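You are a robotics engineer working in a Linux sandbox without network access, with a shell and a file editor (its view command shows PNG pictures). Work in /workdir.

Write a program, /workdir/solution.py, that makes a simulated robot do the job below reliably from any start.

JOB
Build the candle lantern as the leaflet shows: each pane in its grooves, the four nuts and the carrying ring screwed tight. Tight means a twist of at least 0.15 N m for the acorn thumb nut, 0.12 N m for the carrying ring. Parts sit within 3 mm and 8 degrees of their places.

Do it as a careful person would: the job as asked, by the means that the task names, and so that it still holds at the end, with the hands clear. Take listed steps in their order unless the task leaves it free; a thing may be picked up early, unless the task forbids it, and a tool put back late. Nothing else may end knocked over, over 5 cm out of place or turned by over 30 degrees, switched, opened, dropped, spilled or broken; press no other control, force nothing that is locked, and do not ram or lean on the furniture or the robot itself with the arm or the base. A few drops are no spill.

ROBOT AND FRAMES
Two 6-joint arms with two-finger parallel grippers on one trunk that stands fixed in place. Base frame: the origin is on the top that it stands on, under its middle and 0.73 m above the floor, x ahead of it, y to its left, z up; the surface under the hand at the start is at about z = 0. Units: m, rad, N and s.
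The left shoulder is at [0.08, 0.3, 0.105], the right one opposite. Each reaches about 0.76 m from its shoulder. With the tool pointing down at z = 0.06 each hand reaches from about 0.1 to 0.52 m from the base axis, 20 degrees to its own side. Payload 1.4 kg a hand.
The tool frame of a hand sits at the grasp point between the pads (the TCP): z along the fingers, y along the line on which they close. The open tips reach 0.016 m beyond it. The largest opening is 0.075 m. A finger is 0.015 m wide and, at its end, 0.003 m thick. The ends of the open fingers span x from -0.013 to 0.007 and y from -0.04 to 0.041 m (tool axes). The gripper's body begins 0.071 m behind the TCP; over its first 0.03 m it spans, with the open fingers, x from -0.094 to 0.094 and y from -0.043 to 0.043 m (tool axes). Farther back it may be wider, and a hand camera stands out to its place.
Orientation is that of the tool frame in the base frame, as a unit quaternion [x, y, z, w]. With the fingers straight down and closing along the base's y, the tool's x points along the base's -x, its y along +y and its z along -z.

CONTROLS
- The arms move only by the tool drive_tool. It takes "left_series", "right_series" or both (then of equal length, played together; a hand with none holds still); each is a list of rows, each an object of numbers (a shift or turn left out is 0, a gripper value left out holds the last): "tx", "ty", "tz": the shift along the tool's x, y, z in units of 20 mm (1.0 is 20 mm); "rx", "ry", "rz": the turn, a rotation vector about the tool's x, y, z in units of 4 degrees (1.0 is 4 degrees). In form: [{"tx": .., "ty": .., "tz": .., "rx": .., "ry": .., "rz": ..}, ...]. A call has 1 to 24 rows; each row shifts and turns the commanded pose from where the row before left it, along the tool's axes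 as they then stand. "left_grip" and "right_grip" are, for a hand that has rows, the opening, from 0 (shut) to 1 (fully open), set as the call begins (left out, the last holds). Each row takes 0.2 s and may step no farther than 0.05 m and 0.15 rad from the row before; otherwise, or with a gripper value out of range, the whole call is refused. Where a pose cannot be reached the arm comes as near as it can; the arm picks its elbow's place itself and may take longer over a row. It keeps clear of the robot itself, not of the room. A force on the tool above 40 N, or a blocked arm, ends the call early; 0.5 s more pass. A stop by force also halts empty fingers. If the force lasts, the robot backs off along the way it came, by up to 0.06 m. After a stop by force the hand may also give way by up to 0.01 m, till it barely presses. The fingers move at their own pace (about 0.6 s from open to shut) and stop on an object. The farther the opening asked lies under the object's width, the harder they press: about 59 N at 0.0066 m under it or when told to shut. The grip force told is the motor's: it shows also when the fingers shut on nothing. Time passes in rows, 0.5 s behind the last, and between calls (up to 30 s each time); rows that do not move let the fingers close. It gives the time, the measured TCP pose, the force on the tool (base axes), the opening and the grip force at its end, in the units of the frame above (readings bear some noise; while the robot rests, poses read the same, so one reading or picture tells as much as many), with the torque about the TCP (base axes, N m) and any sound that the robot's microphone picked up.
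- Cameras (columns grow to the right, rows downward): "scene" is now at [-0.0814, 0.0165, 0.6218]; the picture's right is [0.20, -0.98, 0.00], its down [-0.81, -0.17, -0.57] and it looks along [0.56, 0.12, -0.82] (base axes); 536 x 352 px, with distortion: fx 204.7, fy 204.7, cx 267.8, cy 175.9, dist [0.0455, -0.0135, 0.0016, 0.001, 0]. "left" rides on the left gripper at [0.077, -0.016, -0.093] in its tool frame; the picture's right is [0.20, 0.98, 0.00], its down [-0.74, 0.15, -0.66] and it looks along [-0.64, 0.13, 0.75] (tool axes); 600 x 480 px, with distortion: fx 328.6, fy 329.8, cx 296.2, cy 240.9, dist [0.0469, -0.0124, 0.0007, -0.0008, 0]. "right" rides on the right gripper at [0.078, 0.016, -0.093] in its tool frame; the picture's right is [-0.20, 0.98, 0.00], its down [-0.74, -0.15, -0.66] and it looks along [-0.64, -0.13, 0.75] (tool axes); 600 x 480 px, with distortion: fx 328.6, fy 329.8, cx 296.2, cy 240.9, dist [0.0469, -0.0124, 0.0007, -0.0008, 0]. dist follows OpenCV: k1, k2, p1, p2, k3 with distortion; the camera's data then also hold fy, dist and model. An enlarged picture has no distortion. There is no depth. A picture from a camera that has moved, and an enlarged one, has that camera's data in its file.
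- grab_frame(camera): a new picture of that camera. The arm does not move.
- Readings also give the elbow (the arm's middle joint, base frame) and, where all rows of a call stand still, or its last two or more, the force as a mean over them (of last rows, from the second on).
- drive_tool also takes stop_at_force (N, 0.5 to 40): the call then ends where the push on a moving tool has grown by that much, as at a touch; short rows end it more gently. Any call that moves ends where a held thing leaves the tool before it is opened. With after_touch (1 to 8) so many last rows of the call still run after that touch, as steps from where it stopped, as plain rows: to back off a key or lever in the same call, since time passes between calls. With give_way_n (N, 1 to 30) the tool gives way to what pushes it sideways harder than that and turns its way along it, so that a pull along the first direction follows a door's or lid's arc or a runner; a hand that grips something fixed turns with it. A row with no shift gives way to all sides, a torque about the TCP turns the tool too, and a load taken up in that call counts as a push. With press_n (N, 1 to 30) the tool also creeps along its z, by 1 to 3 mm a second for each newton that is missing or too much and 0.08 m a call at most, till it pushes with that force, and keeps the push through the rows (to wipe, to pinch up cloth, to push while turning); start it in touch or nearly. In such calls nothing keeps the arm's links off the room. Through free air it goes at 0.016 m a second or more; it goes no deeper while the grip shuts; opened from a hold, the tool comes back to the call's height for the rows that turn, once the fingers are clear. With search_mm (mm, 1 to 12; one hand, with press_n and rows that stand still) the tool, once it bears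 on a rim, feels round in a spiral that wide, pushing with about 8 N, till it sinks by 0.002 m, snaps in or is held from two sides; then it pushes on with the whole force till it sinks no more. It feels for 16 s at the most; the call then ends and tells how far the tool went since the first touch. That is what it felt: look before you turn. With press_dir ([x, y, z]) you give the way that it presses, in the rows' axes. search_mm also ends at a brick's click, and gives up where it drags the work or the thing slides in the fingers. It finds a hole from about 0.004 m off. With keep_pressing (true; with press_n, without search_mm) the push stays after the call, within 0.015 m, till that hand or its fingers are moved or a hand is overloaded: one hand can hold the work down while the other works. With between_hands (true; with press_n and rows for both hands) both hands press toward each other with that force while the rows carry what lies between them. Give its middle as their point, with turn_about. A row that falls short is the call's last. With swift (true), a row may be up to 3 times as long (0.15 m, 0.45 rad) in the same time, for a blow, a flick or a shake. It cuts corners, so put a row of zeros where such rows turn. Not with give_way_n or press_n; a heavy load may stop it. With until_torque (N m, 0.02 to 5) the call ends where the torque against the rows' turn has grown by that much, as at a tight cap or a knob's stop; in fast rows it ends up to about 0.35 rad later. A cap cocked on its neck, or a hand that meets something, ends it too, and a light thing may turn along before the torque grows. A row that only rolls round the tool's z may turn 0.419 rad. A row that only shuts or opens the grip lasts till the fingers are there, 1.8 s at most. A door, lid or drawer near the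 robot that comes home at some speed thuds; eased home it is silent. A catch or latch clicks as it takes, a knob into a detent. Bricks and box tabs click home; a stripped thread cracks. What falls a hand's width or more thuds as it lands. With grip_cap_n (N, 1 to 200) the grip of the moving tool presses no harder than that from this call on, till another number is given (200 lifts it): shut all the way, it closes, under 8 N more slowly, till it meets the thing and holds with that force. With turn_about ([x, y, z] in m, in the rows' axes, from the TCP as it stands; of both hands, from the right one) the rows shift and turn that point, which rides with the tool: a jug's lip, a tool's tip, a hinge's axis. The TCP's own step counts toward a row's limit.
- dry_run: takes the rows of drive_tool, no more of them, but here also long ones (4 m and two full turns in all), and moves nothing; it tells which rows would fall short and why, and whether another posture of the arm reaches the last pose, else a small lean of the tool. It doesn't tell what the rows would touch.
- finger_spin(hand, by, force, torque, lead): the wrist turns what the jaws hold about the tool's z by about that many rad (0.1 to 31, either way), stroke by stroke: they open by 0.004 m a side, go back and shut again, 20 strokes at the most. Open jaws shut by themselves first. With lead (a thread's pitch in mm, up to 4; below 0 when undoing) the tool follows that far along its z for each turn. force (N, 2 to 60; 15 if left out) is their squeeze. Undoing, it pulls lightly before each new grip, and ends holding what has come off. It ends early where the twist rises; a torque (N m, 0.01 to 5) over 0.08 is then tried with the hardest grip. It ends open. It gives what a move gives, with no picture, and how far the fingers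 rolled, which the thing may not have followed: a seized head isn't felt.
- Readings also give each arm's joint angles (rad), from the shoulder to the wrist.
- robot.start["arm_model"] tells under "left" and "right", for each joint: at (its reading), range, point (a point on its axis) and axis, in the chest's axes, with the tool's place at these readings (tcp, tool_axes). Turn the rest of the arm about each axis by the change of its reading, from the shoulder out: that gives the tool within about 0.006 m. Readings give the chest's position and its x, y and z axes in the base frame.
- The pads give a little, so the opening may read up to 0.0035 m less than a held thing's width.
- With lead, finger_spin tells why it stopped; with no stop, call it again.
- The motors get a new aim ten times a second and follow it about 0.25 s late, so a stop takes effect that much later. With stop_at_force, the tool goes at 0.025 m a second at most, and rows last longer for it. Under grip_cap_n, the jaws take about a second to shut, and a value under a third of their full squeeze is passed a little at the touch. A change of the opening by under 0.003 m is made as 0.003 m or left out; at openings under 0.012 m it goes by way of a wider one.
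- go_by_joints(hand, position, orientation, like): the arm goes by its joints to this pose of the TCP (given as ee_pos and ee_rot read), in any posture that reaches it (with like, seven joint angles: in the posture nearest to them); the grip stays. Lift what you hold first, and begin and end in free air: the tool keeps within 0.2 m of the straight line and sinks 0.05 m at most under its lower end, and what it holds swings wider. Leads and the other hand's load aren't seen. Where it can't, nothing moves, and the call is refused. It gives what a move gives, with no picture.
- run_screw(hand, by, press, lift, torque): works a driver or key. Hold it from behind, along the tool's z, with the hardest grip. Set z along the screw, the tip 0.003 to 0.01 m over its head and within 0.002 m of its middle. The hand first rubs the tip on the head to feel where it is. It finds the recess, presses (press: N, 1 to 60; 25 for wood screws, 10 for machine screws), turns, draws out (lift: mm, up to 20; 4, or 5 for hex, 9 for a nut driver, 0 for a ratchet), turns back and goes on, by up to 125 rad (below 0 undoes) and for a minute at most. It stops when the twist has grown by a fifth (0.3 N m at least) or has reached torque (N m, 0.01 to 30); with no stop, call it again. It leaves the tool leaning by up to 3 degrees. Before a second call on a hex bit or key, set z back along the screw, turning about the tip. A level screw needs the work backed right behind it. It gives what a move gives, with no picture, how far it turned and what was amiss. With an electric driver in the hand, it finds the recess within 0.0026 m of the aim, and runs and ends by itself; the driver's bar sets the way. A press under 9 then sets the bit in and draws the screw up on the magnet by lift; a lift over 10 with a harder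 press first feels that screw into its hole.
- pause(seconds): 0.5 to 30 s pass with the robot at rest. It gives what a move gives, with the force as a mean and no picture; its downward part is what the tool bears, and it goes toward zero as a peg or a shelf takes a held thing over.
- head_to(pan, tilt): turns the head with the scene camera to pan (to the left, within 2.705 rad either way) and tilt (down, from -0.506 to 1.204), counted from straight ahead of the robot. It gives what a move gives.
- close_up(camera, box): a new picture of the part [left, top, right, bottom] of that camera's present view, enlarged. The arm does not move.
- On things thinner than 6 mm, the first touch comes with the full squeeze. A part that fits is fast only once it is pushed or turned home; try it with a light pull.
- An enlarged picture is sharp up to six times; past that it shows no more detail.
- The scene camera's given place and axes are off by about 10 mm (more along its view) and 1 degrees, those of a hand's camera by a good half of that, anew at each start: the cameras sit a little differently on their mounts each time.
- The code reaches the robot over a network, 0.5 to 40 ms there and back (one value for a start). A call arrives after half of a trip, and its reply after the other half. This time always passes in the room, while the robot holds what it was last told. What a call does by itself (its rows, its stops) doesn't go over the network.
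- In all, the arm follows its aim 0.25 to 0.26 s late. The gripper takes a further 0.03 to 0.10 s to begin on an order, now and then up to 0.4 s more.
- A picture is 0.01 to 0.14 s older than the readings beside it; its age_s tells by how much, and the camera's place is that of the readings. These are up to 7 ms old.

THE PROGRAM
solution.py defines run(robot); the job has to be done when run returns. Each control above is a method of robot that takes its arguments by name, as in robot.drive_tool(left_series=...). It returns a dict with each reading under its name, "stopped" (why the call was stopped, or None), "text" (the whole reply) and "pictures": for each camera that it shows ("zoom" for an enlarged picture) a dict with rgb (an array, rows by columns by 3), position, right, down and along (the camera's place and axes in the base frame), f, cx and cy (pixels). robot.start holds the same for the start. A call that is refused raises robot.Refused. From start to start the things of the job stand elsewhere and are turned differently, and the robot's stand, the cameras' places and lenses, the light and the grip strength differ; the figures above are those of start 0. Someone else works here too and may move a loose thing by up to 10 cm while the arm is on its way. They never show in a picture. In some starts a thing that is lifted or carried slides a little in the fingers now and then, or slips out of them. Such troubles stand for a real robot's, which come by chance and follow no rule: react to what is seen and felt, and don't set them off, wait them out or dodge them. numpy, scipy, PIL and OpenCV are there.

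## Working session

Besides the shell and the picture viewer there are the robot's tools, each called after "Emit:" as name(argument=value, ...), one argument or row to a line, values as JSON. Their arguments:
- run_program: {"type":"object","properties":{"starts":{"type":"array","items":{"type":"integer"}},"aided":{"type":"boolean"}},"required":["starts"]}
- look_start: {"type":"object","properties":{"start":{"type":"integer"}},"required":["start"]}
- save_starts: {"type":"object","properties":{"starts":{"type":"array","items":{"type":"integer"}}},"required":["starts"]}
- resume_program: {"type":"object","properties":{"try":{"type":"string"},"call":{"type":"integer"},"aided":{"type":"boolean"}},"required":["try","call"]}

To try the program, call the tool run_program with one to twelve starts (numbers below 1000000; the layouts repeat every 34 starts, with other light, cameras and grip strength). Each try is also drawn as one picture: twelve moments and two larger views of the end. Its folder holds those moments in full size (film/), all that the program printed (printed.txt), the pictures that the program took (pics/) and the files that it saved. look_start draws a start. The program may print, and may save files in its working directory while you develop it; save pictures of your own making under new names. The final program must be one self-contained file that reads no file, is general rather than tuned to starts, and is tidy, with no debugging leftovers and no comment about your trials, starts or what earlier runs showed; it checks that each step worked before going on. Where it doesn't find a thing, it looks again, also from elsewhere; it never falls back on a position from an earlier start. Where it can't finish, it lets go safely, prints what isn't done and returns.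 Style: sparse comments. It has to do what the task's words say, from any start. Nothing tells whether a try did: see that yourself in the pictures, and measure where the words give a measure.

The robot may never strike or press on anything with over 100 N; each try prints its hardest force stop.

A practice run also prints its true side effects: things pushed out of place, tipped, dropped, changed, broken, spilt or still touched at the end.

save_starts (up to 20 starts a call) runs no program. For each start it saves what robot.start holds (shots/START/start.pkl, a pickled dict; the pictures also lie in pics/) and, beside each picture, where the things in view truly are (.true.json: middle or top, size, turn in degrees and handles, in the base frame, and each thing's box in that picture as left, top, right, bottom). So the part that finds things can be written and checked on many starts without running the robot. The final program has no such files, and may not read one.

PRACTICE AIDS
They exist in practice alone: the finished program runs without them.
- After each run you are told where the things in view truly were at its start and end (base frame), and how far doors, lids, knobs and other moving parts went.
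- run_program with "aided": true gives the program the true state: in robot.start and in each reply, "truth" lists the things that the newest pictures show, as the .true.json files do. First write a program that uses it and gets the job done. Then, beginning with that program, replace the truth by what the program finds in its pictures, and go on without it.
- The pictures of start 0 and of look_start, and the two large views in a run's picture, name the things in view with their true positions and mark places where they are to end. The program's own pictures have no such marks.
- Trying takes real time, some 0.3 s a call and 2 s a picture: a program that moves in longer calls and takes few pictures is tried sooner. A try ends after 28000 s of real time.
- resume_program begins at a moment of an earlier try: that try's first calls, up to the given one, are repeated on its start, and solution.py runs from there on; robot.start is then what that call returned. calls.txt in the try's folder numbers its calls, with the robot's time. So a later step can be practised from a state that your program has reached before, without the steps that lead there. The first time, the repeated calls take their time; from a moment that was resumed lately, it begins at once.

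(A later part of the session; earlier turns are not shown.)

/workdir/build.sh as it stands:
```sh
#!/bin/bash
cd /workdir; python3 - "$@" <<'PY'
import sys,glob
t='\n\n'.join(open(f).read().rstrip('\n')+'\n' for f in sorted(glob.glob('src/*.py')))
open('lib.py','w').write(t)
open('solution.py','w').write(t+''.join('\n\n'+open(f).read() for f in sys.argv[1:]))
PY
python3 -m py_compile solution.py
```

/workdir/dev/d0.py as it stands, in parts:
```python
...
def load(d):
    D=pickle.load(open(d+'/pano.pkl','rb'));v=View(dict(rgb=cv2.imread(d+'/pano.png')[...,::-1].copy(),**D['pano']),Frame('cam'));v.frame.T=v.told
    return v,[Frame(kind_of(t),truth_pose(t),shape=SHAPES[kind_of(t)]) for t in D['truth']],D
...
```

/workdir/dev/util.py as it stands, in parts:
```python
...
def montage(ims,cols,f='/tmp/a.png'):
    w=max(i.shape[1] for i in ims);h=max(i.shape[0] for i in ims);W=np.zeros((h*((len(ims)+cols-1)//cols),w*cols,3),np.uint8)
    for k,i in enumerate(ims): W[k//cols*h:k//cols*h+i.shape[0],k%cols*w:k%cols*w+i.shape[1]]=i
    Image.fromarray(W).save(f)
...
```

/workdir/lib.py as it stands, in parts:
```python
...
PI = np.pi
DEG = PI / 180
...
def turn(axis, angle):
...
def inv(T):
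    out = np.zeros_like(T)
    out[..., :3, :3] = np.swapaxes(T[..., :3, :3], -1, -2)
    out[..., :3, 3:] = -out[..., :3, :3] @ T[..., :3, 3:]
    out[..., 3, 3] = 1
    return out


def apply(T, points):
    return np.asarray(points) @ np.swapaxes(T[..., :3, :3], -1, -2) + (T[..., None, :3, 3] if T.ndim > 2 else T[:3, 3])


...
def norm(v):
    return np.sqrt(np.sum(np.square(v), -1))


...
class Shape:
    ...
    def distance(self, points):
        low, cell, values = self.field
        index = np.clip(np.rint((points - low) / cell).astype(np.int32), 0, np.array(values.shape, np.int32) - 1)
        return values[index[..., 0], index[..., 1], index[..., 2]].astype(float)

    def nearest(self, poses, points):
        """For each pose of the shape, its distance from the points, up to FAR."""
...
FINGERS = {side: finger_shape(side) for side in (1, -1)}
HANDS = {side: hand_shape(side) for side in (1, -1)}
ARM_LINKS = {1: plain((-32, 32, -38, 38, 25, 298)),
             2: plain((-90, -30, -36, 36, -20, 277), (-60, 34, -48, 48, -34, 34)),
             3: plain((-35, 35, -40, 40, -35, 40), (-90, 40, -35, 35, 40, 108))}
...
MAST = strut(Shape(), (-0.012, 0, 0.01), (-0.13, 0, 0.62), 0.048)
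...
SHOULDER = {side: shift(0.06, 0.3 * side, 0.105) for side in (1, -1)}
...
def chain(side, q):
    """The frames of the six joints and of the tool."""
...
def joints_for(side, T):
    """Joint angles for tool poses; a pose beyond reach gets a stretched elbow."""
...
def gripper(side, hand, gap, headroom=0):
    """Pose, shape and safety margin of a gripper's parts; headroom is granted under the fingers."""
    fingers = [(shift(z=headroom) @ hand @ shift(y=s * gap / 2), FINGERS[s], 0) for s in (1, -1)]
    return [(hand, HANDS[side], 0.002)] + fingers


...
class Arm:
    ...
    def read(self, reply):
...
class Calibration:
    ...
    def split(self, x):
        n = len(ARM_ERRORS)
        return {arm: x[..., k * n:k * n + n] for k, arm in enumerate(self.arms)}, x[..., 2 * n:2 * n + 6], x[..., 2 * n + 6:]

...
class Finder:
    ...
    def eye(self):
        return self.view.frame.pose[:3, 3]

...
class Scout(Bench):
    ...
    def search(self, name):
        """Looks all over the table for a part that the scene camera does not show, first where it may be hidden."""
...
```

```bash
cd /workdir; ./build.sh; cat > dev/g4.py <<'E'
from util import *
import re,collections
D=pickle.load(open('runs/046_start10/dry.pkl','rb'))
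B=[];OK=[];why=collections.Counter()
for gap,path,text in D:
    path=np.array(path);T=chain(-1,path)[-1]
    m=re.search(r'\(row (\d+): ([^;]*); short by ([\d.]+) m',text)
    if not m:OK+=[(gap,t) for t in T];continue
    k=int(m[1])-12;why[m[2],k<1]+=1
    if k<1 or 'body' not in m[2]:continue
    B.append((gap,T[k],T[k-1],float(m[3])));OK+=[(gap,t) for t in T[:k]]
print(why,len(B),len(OK));print(np.percentile([b[3] for b in B],[5,25,50,75,95]))
pickle.dump((B,OK),open('/tmp/fence2.pkl','wb'))
P=inv(SHOULDER[-1])
H=HANDS[-1].cloud;cam=H[:,0]>.02;motor=(H[:,2]<-.0905)&~cam
def box(p,b):
    b=np.array(b).reshape(3,2);d=np.maximum(b[:,0]-p,p-b[:,1]);return (norm(np.maximum(d,0))+np.minimum(d.max(-1),0)).min(-1)
for g in(.075,.03):
    parts=dict(plate=H[~cam&~motor],motor=H[motor],cam=H[H[:,0]>.06],fing=np.r_[FINGERS[1].cloud+[0,g/2,0],FINGERS[-1].cloud-[0,g/2,0]])
    pts=lambda T:{k:apply(P@T,v[::max(1,len(v)//200)])*1000 for k,v in parts.items()}
    PB,PO=pts(np.array([b[1] for b in B if b[0]==g])),pts(np.array([b[1] for b in OK if b[0]==g]))
    d=lambda Q,b:np.column_stack([box(Q[k],b) for k in parts])
    a,b=(-45,50,-48,48,-105,35),(-38,38,-112,112,-105,-100)
    print(g,'OK minima',list(parts));print(np.sort(d(PO,a),0)[[0,1,2,4,8,16,32]].round());print(np.sort(d(PO,b),0)[[0,1,2,4,8,16,32]].round())
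    T=np.array([b[1] for b in B if b[0]==g])
    for t,x,y in list(zip(P@T,d(PB,a),d(PB,b)))[::4]:print(np.round(t[:3,3]*1000).astype(int),'tilt',int(np.arccos(-t[2,2])/DEG),x.round(),y.round())
E
python3 dev/g4.py
```

```text
Counter({("the arm would meet the robot's body", False): 492, ("the arm would meet the robot's body", True): 22}) 492 9665
[0.   0.   0.01 0.01 0.01]
0.075 OK minima ['plate', 'motor', 'cam', 'fing']
[[  1.  21. -16.  -9.]
 [  2.  23. -16.  -6.]
 [  3.  24. -15.  -6.]
 [  5.  26. -14.  -5.]
 [  5.  28. -11.  -4.]
 [  8.  30.  -8.  -3.]
 [ 11.  32.  -6.  -1.]]
[[55. 75.  1.  3.]
 [58. 78.  1.  3.]
 [58. 78.  2.  4.]
 [60. 80.  6. 11.]
 [62. 83. 14. 14.]
 [65. 88. 20. 17.]
 [72. 97. 28. 22.]]
[134  14 -39] tilt 31 [23. 45. 20.  6.] [124. 156.  85.  76.]
[ 95 -70 -38] tilt 14 [  8.  38.  87. -10.] [129. 166. 132.  50.]
[  41 -105  -38] tilt 9 [30. 41.  9. 28.] [131. 160. 136.  45.]
[-109   83  -56] tilt 31 [25. 41. 78.  3.] [107. 149. 112.  41.]
[139  83 -37] tilt 21 [41. 57. -6. 44.] [135. 171. 109.  82.]
[147 -38 -67] tilt 7 [66. 70. -6. 69.] [128. 161. 108.  91.]
[ 77 -73 -57] tilt 4 [33. 37.  2. 35.] [112. 141. 137.  27.]
[ 142 -111  -53] tilt 18 [75. 64. -5. 85.] [125. 161. 101.  87.]
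[ 30 209 -49] tilt 31 [104.  86.  14. 114.] [120. 138.  74. 104.]
[ 94 168 -32] tilt 23 [86. 77.  1. 96.] [137. 163. 109.  94.]
[107 164 -67] tilt 26 [80. 67.  7. 90.] [104. 126.  68.  86.]
[124  18 -75] tilt 7 [ 43.  64. -10.  30.] [111. 151. 123.  52.]
[129  13 -58] tilt 22 [22. 51. 66.  6.] [111. 153.  95.  60.]
[122 -92 -39] tilt 5 [71. 68.  4. 80.] [140. 179. 139.  75.]
[132 -20 -65] tilt 46 [16. 32. 54.  2.] [ 86. 117.  51.  61.]
[120 -82 -53] tilt 0 [69. 66.  1. 71.] [136. 170. 136.  76.]
[117  99 -52] tilt 4 [ 30.  44. 127.   8.] [122. 152. 166.  51.]
[-105 -113  -24] tilt 13 [66. 66.  4. 76.] [146. 181. 139.  75.]
[100 121 -50] tilt 20 [46. 44. -7. 54.] [116. 147.  97.  66.]
[113 106 -60] tilt 5 [69. 62. -6. 78.] [118. 154. 118.  59.]
[123 -51 -58] tilt 39 [15. 32. 64. -4.] [ 95. 119.  51.  63.]
[ 28 162 -36] tilt 32 [48. 45. -8. 50.] [121. 148.  87.  62.]
[ 83 102 -52] tilt 14 [ 20.  39. 101.  -1.] [115. 150. 121.  39.]
[ 48 123 -45] tilt 4 [32. 54. 83.  9.] [126. 155. 138.  39.]
[114  44 -67] tilt 0 [21. 42. 38. -2.] [107. 138. 132.  40.]
[ 61 157 -42] tilt 12 [83. 75. -6. 88.] [128. 161. 122.  61.]
[126 -12 -63] tilt 17 [ 23.  44. 100.   1.] [115. 152. 147.  52.]
[122  35 -54] tilt 2 [36. 60.  3. 29.] [126. 165. 138.  57.]
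[ 70 190 -50] tilt 28 [ 93.  73.  -1. 104.] [115. 139.  79.  88.]
[134 -56 -47] tilt 2 [ 11.  35. 144.  -9.] [128. 158. 208.  77.]
[116 -44 -57] tilt 7 [26. 53. 43.  4.] [120. 149. 143.  47.]
[-12 117 -34] tilt 15 [28. 42. -2. 25.] [133. 164. 125.  49.]
[124  54 -54] tilt 52 [10. 26.  7. -7.] [ 88. 110.  26.  60.]
[ 18 131 -33] tilt 6 [60. 69.  9. 60.] [137. 167. 144.  55.]
[113 -71 -47] tilt 3 [24. 47. 78.  1.] [129. 159. 148.  51.]
[ 93 -95 -54] tilt 38 [ 5. 23. 56. -4.] [ 99. 138.  88.  34.]
[  84 -102  -56] tilt 7 [15. 35. 83. -4.] [115. 144. 142.  30.]
[149 130 -45] tilt 35 [59. 57.  7. 69.] [121. 152.  74.  93.]
[-120  -87  -58] tilt 3 [74. 74.  1. 71.] [123. 162. 135.  54.]
[133  -6 -43] tilt 2 [78. 79. 14. 76.] [157. 187. 149.  98.]
[113  30 -46] tilt 2 [20. 46. 26. -3.] [128. 158. 149.  52.]
[ 90 -65 -50] tilt 12 [-2. 32. 27.  0.] [118. 153. 121.  35.]
[ 12 135 -37] tilt 2 [ 29.  49. 108.   7.] [132. 159. 160.  47.]
[ 51 181 -44] tilt 28 [76. 64. -6. 81.] [117. 144.  85.  75.]
[110 -19 -57] tilt 4 [35. 52.  2. 22.] [124. 163. 137.  53.]
[137   2 -66] tilt 37 [20. 40. 27.  6.] [ 94. 122.  44.  67.]
[ 143 -107  -58] tilt 23 [63. 54.  1. 72.] [115. 151.  85.  82.]
[108 -95 -68] tilt 4 [73. 68. -8. 75.] [111. 150. 127.  42.]
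[124 -60 -66] tilt 7 [32. 49. 73.  9.] [106. 139. 139.  49.]
[ -44 -111  -36] tilt 6 [40. 67. 24. 26.] [130. 158. 159.  47.]
[132   2 -72] tilt 45 [ 7. 19. 48. -0.] [ 78. 104.  26.  57.]
[ -11 -146  -36] tilt 0 [55. 86. 53. 33.] [135. 162. 154.  48.]
[ 90 106 -64] tilt 17 [26. 29.  1. 32.] [102. 140.  91.  23.]
[115 -55 -60] tilt 22 [ 18.  37. 109.  -4.] [116. 153. 155.  45.]
[121  37 -56] tilt 0 [27. 44. 44.  4.] [119. 149. 143.  50.]
[ 85 143 -37] tilt 11 [78. 73. -5. 88.] [133. 168. 130.  63.]
[ 102 -112  -66] tilt 0 [ 28.  41. 131.   5.] [105. 132. 179.  51.]
[120  47 -52] tilt 23 [27. 45. 48.  5.] [119. 160. 110.  53.]
[125 -67 -55] tilt 5 [78. 76.  6. 80.] [138. 175. 141.  76.]
[120  45 -55] tilt 20 [21. 44. 18. -0.] [114. 154.  97.  51.]
[117 -39 -38] tilt 21 [14. 48. 36. -5.] [128. 169. 114.  61.]
[ -51 -115  -38] tilt 4 [47. 68. 21. 37.] [131. 159. 156.  46.]
[ 68  69 -65] tilt 7 [16. 29. 28.  6.] [110. 142. 131.  28.]
0.03 OK minima ['plate', 'motor', 'cam', 'fing']
[[ -7.   7. -15.  -8.]
 [ -7.   9. -13.  -7.]
 [ -5.  12. -12.  -6.]
 [ -4.  13. -12.  -5.]
 [ -3.  14. -11.  -4.]
 [ -2.  18.  -9.  -2.]
 [ -1.  19.  -7.  -0.]]
[[50. 72.  2. 14.]
 [51. 74.  2. 15.]
 [53. 74.  4. 16.]
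 [55. 76.  4. 18.]
 [58. 79.  8. 19.]
 [61. 81. 12. 21.]
 [66. 86. 17. 25.]]
[ 99 -45 -67] tilt 20 [ 4. 19. 71.  4.] [101. 140. 120.  46.]
[100  56 -66] tilt 16 [ 3. 26.  5.  4.] [101. 139.  91.  47.]
[152 137 -67] tilt 29 [78. 66.  1. 88.] [108. 140.  65. 100.]
[  -8 -120  -38] tilt 34 [ 9. 42. 47. 16.] [116. 144. 107.  46.]
[105 -12 -63] tilt 2 [ 7. 20. 67.  7.] [111. 140. 145.  53.]
[  44 -104  -42] tilt 13 [12. 39. 91. 11.] [128. 157. 157.  42.]
[  52 -104  -38] tilt 36 [-10.  21.  54.  -3.] [115. 149. 107.  46.]
[113 -97 -60] tilt 12 [ 51.  44. -10.  56.] [111. 152. 104.  65.]
[ 84 -55 -44] tilt 1 [-1. 34. 30. -0.] [127. 161. 142.  51.]
[ 64  80 -41] tilt 12 [-3. 28. 76. -5.] [127. 159. 126.  46.]
[ 87 -64 -54] tilt 21 [-1. 19. 77. -1.] [112. 150. 137.  44.]
[171 -75 -68] tilt 27 [68. 64.  3. 80.] [120. 146.  70. 113.]
[ 51 143 -65] tilt 2 [ 77.  74. -12.  78.] [106. 139. 118.  31.]
[  3 120 -35] tilt 3 [41. 65. 12. 42.] [135. 164. 146.  49.]
[ 97  54 -64] tilt 36 [-4.  9. 82. -4.] [ 89. 114.  59.  53.]
[121  29 -59] tilt 8 [ 26.  44. -19.  28.] [117. 156. 114.  72.]
[ 84  70 -59] tilt 12 [-1. 19. 89. -1.] [108. 143. 114.  40.]
[ 92 -36 -37] tilt 16 [  5.  35.  98. -10.] [134. 168. 168.  59.]
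[ 70  76 -52] tilt 1 [-4. 28. 50. -3.] [120. 147. 148.  36.]
[-95 180 -38] tilt 53 [62. 79. 41. 69.] [101. 117.  36.  92.]
[102 -30 -38] tilt 4 [-5. 22. 88. -7.] [126. 154. 183.  65.]
[102  -5 -43] tilt 2 [-1. 21. 42. -2.] [123. 154. 154.  61.]
[153  72 -57] tilt 21 [49. 61. -4. 55.] [123. 157.  90. 104.]
[ 47 106 -46] tilt 25 [ 13.  43. 110.   8.] [115. 148. 112.  38.]
[126 -47 -61] tilt 4 [67. 71. -0. 63.] [130. 170. 135.  78.]
[ 43  89 -56] tilt 3 [15. 41.  2. 13.] [115. 141. 136.  28.]
[ 48 -83 -34] tilt 3 [30. 48. 22. 28.] [135. 161. 158.  49.]
[100  79 -71] tilt 43 [ 4. 18. 11.  4.] [ 78. 108.  34.  47.]
[-68  79 -43] tilt 10 [-3. 31. 34. -2.] [126. 158. 127.  46.]
[ 81  78 -66] tilt 14 [-5. 25. 16. -2.] [101. 136.  99.  31.]
[ 54 170 -60] tilt 12 [91. 85.  5. 96.] [114. 144. 104.  64.]
[122 -71 -65] tilt 6 [76. 74. -1. 67.] [125. 166. 134.  73.]
[ 62 138 -62] tilt 2 [87. 81. -3. 86.] [112. 144. 128.  33.]
[-119  -99  -25] tilt 15 [63. 61. -2. 66.] [146. 180. 133.  91.]
[134  60 -58] tilt 1 [67. 71. -2. 67.] [131. 171. 133.  85.]
[ 99  60 -67] tilt 31 [ 7. 20. 22.  6.] [ 92. 129.  66.  46.]
[ 73 131 -71] tilt 6 [87. 83. -1. 80.] [105. 137. 123.  28.]
[132 142 -62] tilt 32 [61. 53.  3. 72.] [102. 136.  63.  86.]
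[101 -78 -62] tilt 6 [ -0.  15. 106.  -1.] [ 98. 127. 178.  53.]
[100  71 -73] tilt 7 [34. 45. -1. 33.] [ 98. 128. 124.  45.]
[-55  88 -66] tilt 2 [-2. 31. 12. -2.] [105. 135. 118.  21.]
[109  23 -40] tilt 30 [ 6. 35. 22.  8.] [120. 153.  87.  70.]
[ 99  30 -52] tilt 5 [ 4. 32. 63.  4.] [119. 154. 132.  54.]
[ 67 112 -37] tilt 1 [54. 63. 14. 54.] [134. 165. 149.  49.]
[ 62 -62 -39] tilt 4 [11. 39. 24.  6.] [127. 154. 156.  45.]
[101 -29 -76] tilt 6 [-3.  8. 85. -4.] [ 98. 127. 142.  43.]
[ 90 162 -48] tilt 39 [52. 38.  5. 64.] [102. 132.  59.  73.]
[116 193 -71] tilt 37 [ 87.  85.  45. 104.] [102. 112.  38. 100.]
[128  43 -72] tilt 2 [ 67.  58. -15.  68.] [124. 153. 113.  84.]
[118   1 -76] tilt 30 [ 6. 29. 49. 12.] [ 85. 121.  54.  63.]
[111 182 -57] tilt 43 [71. 69. 31. 89.] [102. 113.  39.  98.]
[ 44 117 -44] tilt 2 [13. 40. 84. 16.] [128. 155. 161.  41.]
[100 -17 -42] tilt 5 [ 7. 31. 52.  6.] [129. 162. 150.  61.]
[109  -5 -67] tilt 13 [ 5. 26. 63.  6.] [106. 142. 114.  55.]
[   9 -119  -38] tilt 2 [27. 62. 13. 27.] [133. 160. 147.  46.]
[100  53 -67] tilt 5 [ 8. 23. 91.  7.] [105. 139. 128.  47.]
[128  -8 -67] tilt 6 [-2. 21. 98.  5.] [113. 142. 151.  72.]
[143 106 -62] tilt 11 [83. 71. -5. 88.] [124. 157. 104.  95.]
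[-19 170 -78] tilt 56 [52. 58. 54. 58.] [55. 76. 36. 39.]
[ 60 -94 -76] tilt 14 [-3.  9. 89. -3.] [ 91. 122.  96.  11.]
```

```bash
cd /workdir; cat > dev/g5.py <<'E'
from util import *
B,OK=pickle.load(open('/tmp/fence2.pkl','rb'))
P=inv(SHOULDER[-1]);H=HANDS[-1].cloud
ims=[]
for rot in (0,1):
  pts={'c':[],'f':[],'p':[]}
  for g in(.075,.03):
    T=np.array([b[1] for b in OK if b[0]==g]);q=joints_for(-1,T);G=(turn(Z,-q[:,0]) if rot else np.eye(4))@P@T
    for k,c in(('c',H[H[:,0]>.02]),('p',H[H[:,0]<=.02][::2]),('f',np.r_[FINGERS[1].cloud+[0,g/2,0],FINGERS[-1].cloud-[0,g/2,0]])):
        p=apply(G,c).reshape(-1,3)*1000;pts[k].append(p[(abs(p[:,0])<110)&(abs(p[:,1])<150)&(p[:,2]<90)])
  for z0,z1 in((-105,-88),(-88,-70),(-70,-50),(-50,-25),(-25,0),(0,20),(20,40),(40,60)):
    im=np.full((300*1+0,220,3),255,np.uint8)
    for k,c in(('p',(0,160,0)),('c',(0,0,255)),('f',(255,0,0))):
        p=np.vstack(pts[k]);p=p[(p[:,2]>z0)&(p[:,2]<=z1)];im[(150-p[:,1]).astype(int).clip(0,299),(p[:,0]+110).astype(int).clip(0,219)]=c
    cv2.rectangle(im,(110-45,150-48),(160,198),(0,0,0));cv2.putText(im,f'{z0}..{z1}',(70,150),0,.45,(0,0,0));ims.append(im)
montage(ims,8)
E
python3 dev/g5.py
```

```text
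(no output)
```

View /tmp/a.png

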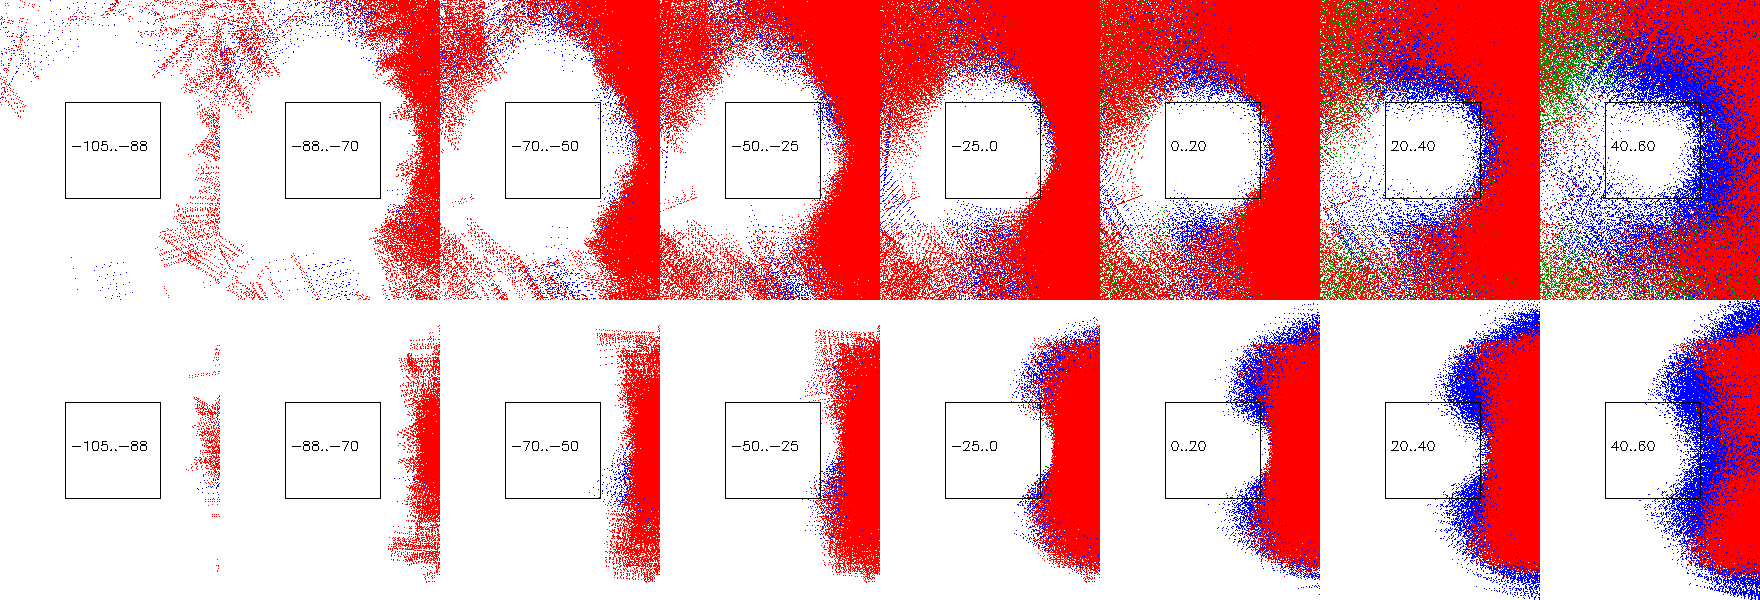

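```bash
cd /workdir; cat > dev/g6.py <<'E'
from util import *
from scipy.optimize import differential_evolution as de
B,OK=pickle.load(open('/tmp/fence2.pkl','rb'))
B1,OK1=pickle.load(open('/tmp/fence.pkl','rb')) if __import__('os').path.exists('/tmp/fence.pkl') else ([],[])
P=inv(SHOULDER[-1]);H=HANDS[-1].cloud
rng=np.random.default_rng(0)
def cloud(g,T):
    c=np.r_[H[H[:,0]>.06][::3],H[H[:,0]<=.02][::7],(FINGERS[1].cloud+[0,g/2,0])[::2],(FINGERS[-1].cloud-[0,g/2,0])[::2]]
    return apply(P@T,c)*1000
n1,n2=len(H[H[:,0]>.06][::3]),len(H[H[:,0]<=.02][::7])
Bl=[(b[0],b[1]) for b in B]+[(.075,t) for t in B1];Ol=[(b[0],b[2]) for b in B]+[OK[i] for i in range(12,len(OK),13)]
def own(L):
    T=np.array([t for g,t in L]);q=joints_for(-1,T);F=inv(chain(-1,q)[1])@SHOULDER[-1];C=np.array([cloud(*l) for l in L])
    mast=np.min([sh.nearest(G,MAST.cloud) for G,sh,_ in gripper(-1,T,.075)],0)
    return C,np.array([ARM_LINKS[1].distance(apply(f,c/1000)).min() for f,c in zip(F,C)]),mast,T
CB,oB,mB,TB=own(Bl);CO,oO,mO,TO=own(Ol)
print('own OK',np.sort(oO)[[0,2,5,10,20,50]]*1000)
keep=(oB>.012)&(mB>.02);CB,TB=CB[keep],TB[keep];print(len(keep),keep.sum(),len(CO))
def dist(C,p):
    r,top,xc,a,L,h,rr,mc,mp=p
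    x,y,z=C[...,0],C[...,1],C[...,2]
    d=np.stack([np.hypot(x-xc,y)-r,z-top],-1);d1=norm(np.maximum(d,0))+np.minimum(d.max(-1),0)
    e=np.stack([abs(x)-a+rr,abs(y)-L+rr,z-h+rr],-1);d2=norm(np.maximum(e,0))+np.minimum(e.max(-1),0)-rr
    d=np.minimum(d1,d2)
    return np.minimum(np.minimum(d[:,:n1].min(1)-mc,d[:,n1:n1+n2].min(1)-mp),d[:,n1+n2:].min(1))
def thin(C):
    return C
def loss(p):
    return np.minimum(np.maximum(dist(CB,p)+1,0),15).sum()+np.minimum(np.maximum(1-dist(CO,p),0),15).sum()
from scipy.optimize import minimize
best=None
for p0 in([55,35,0,55,120,-70,30,-5,0],[55,35,0,58,130,-50,50,-5,0],[52,60,0,50,110,-90,10,0,0]):
    r=minimize(loss,p0,method='Powell',options=dict(maxfev=500,xtol=.3));print(r.x.round(),r.fun,flush=True)
    if best is None or r.fun<best.fun:best=r
p=best.x;dB,dO=dist(CB,p),dist(CO,p)
print(np.percentile(dB,[5,25,50,75,90,95,98,100]).round(),np.percentile(dO,[0,2,5,10,25,50]).round())
for t,d in zip(P@TB[dB>5],dB[dB>5]):print((t[:3,3]*1000).round(),int(np.arccos(-t[2,2])/DEG),round(d),joints_for(-1,SHOULDER[-1]@t).round(1))
E
timeout 550 python3 dev/g6.py
```

```text
own OK [-9.64 -7.29 -4.94 -2.58 -2.58  2.12]
605 322 1235
[ 63.  12.  -1.  38. 112. -52.  -5.  -4.  -3.] 734.6393426813913
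[ 64.  12.  -2.  42. 118. -50.  19.  -5.  -3.] 766.6958260815508
[ 64.  12.  -2. 101.  96. -93.  -5.  -4.  -6.] 1136.2386332406695
[ -8.  -3.  -1.   0.   3.   6.  11. 311.] [-12.  -2.  -1.   1.   4.  16.]
[ 94. 168. -32.] 23 8 [ 1.1 -0.5  2.4  0.8 -0.  -0. ]
[ 96. 170. -43.] 21 7 [ 1.  -0.5  2.4  0.8 -0.  -0.1]
[ 91. 142. -54.] 7 13 [ 1.  -0.3  2.4  1.  -0.  -0. ]
[103. 180. -50.] 39 5 [ 0.9 -0.7  2.6  0.6 -0.3 -0.4]
[ 64. 202. -42.] 38 6 [ 1.1 -0.7  2.6  0.6 -0.3 -0.4]
[125. 137. -69.] 13 7 [ 0.8 -0.3  2.5  0.8 -0.  -0. ]
[114. 183. -42.] 39 7 [ 0.9 -0.7  2.6  0.6 -0.2 -0.3]
[116. 193. -71.] 37 7 [ 1.2 -0.6  2.7  0.4  0.3  0.3]
[ 88.  82. -65.] 4 7 [ 1.2 -0.6  2.6  1.2  0.1 -1.4]
[110. 165. -75.] 22 5 [ 0.9 -0.4  2.5  0.7 -0.1 -0.4]
[ 92. 564. -63.] 41 311 [1.4 0.7 1.3 0.4 0.1 0.1]
[-29. 466. -29.] 20 264 [ 1.6  0.7  1.1  1.1 -0.3 -0.8]
[-44. 493. -33.] 56 304 [ 1.4  0.7  1.2  1.  -1.  -1.3]
[143.  41. -86.] 7 6 [ 0.7 -0.4  2.6  1.   0.1 -1.4]
[ 91. 157. -61.] 13 7 [ 1.1 -0.4  2.4  0.9 -0.1 -0.3]
[ 56. 533. -29.] 41 277 [ 1.5  0.6  1.4  0.4 -0.  -0. ]
[ 24. 539. -31.] 47 276 [ 1.5  0.5  1.6  0.2 -0.1 -0.1]
[149.  87. -73.] 4 8 [ 0.5 -0.2  2.4  0.9 -0.  -0.1]
[ 95. 524. -54.] 50 299 [1.5 0.5 1.6 0.2 0.4 0.4]
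[139. -27. -20.] 6 5 [ 0.3 -0.6  2.4  1.3  0.1 -1.6]
[-32. 106.   2.] 15 5 [ 1.9 -0.7  2.3  1.4 -0.2 -1. ]
```

```bash
cd /workdir; cat > dev/g7.py <<'E'
from util import *
from scipy.optimize import minimize
B,OK=pickle.load(open('/tmp/fence2.pkl','rb'))
P=inv(SHOULDER[-1]);H=HANDS[-1].cloud
cam=H[H[:,0]>.06];strutp=H[(H[:,0]>.01)&(H[:,0]<=.06)];pl=H[H[:,0]<=.01][::5]
def cloud(g,T):
    return apply(P@T,np.r_[cam,pl,(FINGERS[1].cloud+[0,g/2,0])[::2],(FINGERS[-1].cloud-[0,g/2,0])[::2]])*1000
n1,n2=len(cam),len(pl)
Bl=[(b[0],b[1]) for b in B];Ol=[(b[0],b[2]) for b in B]+[OK[i] for i in range(0,len(OK),9)]
def prep(L):
    T=np.array([t for g,t in L]);q=joints_for(-1,T);F=inv(chain(-1,q)[1])@SHOULDER[-1];C=np.array([cloud(*l) for l in L])
    mast=np.min([sh.nearest(G,MAST.cloud) for G,sh,_ in gripper(-1,T,.075)],0)
    return C.astype('f4'),np.array([apply(f,c/1000)*1000 for f,c in zip(F,C)]).astype('f4'),mast,T
CB,LB,mB,TB=prep(Bl);CO,LO,mO,TO=prep(Ol)
keep=mB>.02;CB,LB,TB=CB[keep],LB[keep],TB[keep]
def rb(e):return np.sqrt((np.maximum(e,0)**2).sum(-1))+np.minimum(e.max(-1),0)
def parts(d,mc,mp):return np.minimum(np.minimum(d[:,:n1].min(1)-mc,d[:,n1:n1+n2].min(1)-mp),d[:,n1+n2:].min(1))
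def ped(C,p=(63,12,-1,42,118,-50,19,-5,-3)):
    r,top,xc,a,L,h,rr,mc,mp=p;x,y,z=C[...,0],C[...,1],C[...,2]
    return parts(np.minimum(rb(np.stack([np.hypot(x-xc,y)-r,z-top],-1)),rb(np.stack([abs(x)-a+rr,abs(y)-L+rr,z-h+rr],-1))-rr),mc,mp)
pB,pO=ped(CB),ped(CO)
def link(C,p):
    a,b,z0,rr,mc,mp=p;x,y,z=C[...,0],C[...,1],C[...,2]
    return parts(rb(np.stack([abs(x)-a+rr,abs(y)-b+rr,z0-z+rr],-1))-rr,mc,mp)
def loss(p):
    return np.clip(np.minimum(pB,link(LB,p))+1,0,15).sum()+np.clip(1-link(LO,p),0,15).sum()
for p0 in([32,38,25,10,0,0],[40,45,-30,30,-5,0]):
    r=minimize(loss,p0,method='Powell',options=dict(maxfev=300,xtol=.3));print(r.x.round(),r.fun,flush=True)
    p=r.x;dB,dO=np.minimum(pB,link(LB,p)),link(LO,p)
    print(np.percentile(dB,[5,25,50,75,90,95,98,100]).round(),np.percentile(dO,[0,2,5,10,25,50]).round(),(link(LB,p)<pB).sum())
ims=[]
for z0,z1 in((-40,0),(0,20),(20,40),(40,60),(60,80),(80,110),(110,200)):
    im=np.full((480,480,3),255,np.uint8)
    for sl,c in((slice(n1,n1+n2),(0,160,0)),(slice(0,n1),(0,0,255)),(slice(n1+n2,None),(255,0,0))):
        p=LO[:,sl].reshape(-1,3);p=p[(p[:,2]>z0)&(p[:,2]<=z1)&(abs(p[:,:2]).max(1)<79)];im[(240-3*p[:,1]).astype(int),(3*p[:,0]+240).astype(int)]=c
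    cv2.rectangle(im,(240-96,240-114),(336,354),(0,0,0));cv2.putText(im,f'{z0}..{z1}',(170,240),0,.45,(0,0,0));ims.append(im)
montage(ims,4)
E
timeout 550 python3 dev/g7.py
```

```text
[36. 27.  0. -4. -2.  0.] 717.1785967033736
[-8. -3. -1.  1.  3.  4.  6. 10.] [-10.  -2.   2.   4.  11.  21.] 122
[ 22.  40. -72.  86.  26.   0.] 659.151227774
[-8. -3. -1.  1.  2.  4.  5. 10.] [-8. -2.  1.  5. 15. 34.] 124
```

View /tmp/a.png

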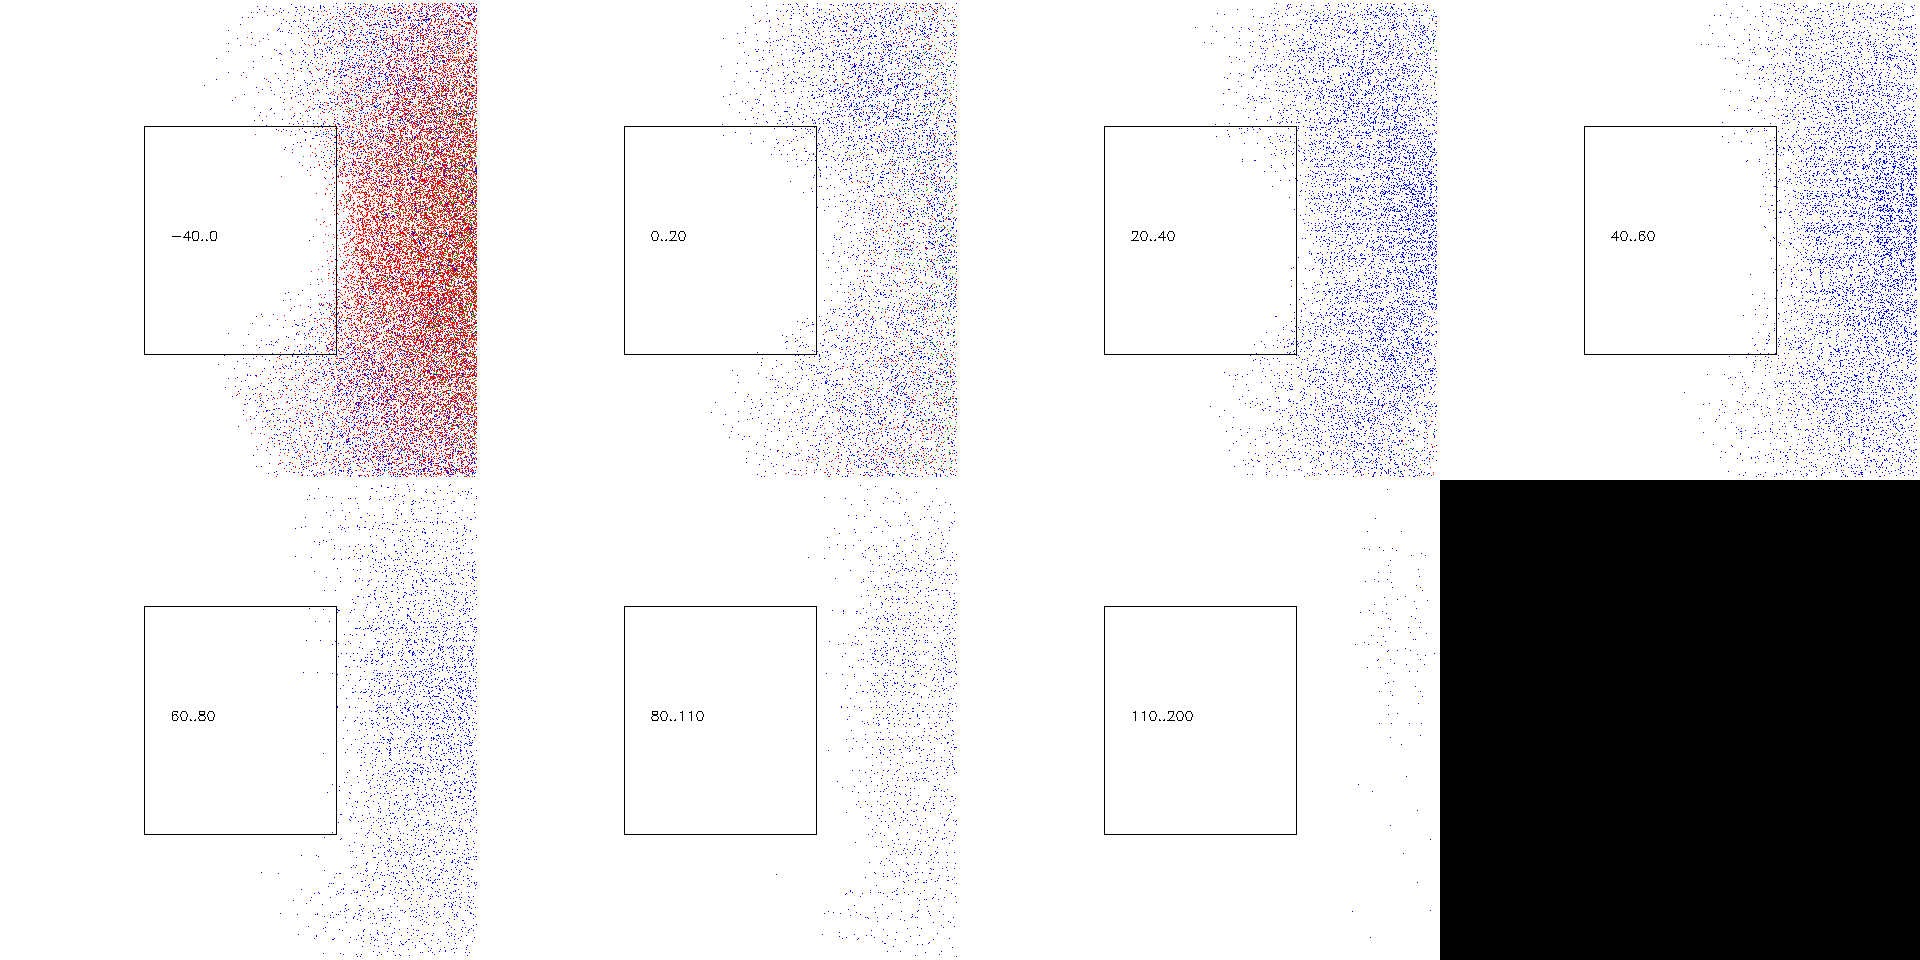

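```bash
cd /workdir; cat > dev/g8.py <<'E'
exec(open('dev/g7.py').read().split("pB,pO=")[0])
def link(C,p=(35,34,20,0,-2,0)):
    a,b,z0,rr,mc,mp=p;x,y,z=C[...,0],C[...,1],C[...,2]
    return parts(rb(np.stack([abs(x)-a+rr,abs(y)-b+rr,z0-z+rr],-1))-rr,mc,mp)
lB=link(LB)
def near(C):return C
def tent(C,p):
    r,top,a,L,h,z1,r1,c,mc,mp=p;x,y,z=C[...,0],C[...,1],C[...,2]
    ang=np.arange(4)*PI/6
    V=[(sx*u,sy*v,w) for sx in(1,-1) for sy in(1,-1) for u,v,w in[(a,L-c,-110),(a-c,L,-110),(a,L-c,h),(a-c,L,h)]+[(r1*np.cos(t),r1*np.sin(t),z1) for t in ang]]
    E=np.unique(ConvexHull(V).equations.round(4),axis=0);E=E[(E[:,0]>=-1e-6)&(E[:,1]>=-1e-6)].astype('f4')
    A=np.stack([abs(x),abs(y),z],-1);d2=(A@E[:,:3].T+E[:,3]).max(-1)
    return parts(np.minimum(rb(np.stack([np.hypot(x,y)-r,z-top],-1)),d2),mc,mp)
def loss(p):
    return np.clip(np.minimum(lB,tent(CB,p))+1,0,15).sum()+np.clip(1-tent(CO,p),0,15).sum()
for p0 in([62,12,48,122,-85,-25,58,10,-5,-3],[62,12,48,122,-65,-10,55,20,-5,-3]):
    r=minimize(loss,p0,method='Powell',options=dict(maxfev=420,xtol=.5));print(r.x.round(),r.fun,flush=True)
    p=r.x;dB,dO=np.minimum(lB,tent(CB,p)),tent(CO,p)
    print(np.percentile(dB,[5,25,50,75,90,95,98,100]).round(),np.percentile(dO,[0,2,5,10,25,50]).round(),flush=True)
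E
timeout 570 python3 dev/g8.py; grep -n "ROUND =" src/*.py; grep -n -i "fall short\|out of reach\|body" runs/044_start29/log.txt | head
```

```text
[ 63.  10.  42. 120. -55. -38.  -0.  28.  -7.  -3.] 967.9937059956202
[-8. -3. -1.  1.  3.  6.  7. 11.] [-13.  -2.  -0.   1.   5.  20.]
[ 63.  10.  41. 114. -52. -52.  53.  26.  -6.  -3.] 947.1127252302813
[-8. -3. -1.  1.  3.  5.  7. 11.] [-12.  -3.  -0.   1.   5.  19.]
src/50_detect.py:10:ROUND = turn(Z, degrees(0, 345, 15))
315:   !! 548 drive_tool None ['right hand out of reach, approached as far as the arm can: row 5 (row 5: joint 4 at its end (1 is at the shoulder); short by 0.003 m and 0.0 rad)']
320:   !! 559 drive_tool None ['right hand out of reach, approached as far as the arm can: row 2 (row 2: joint 4 at its end (1 is at the shoulder); short by 0.017 m and 0.07 rad)']
```

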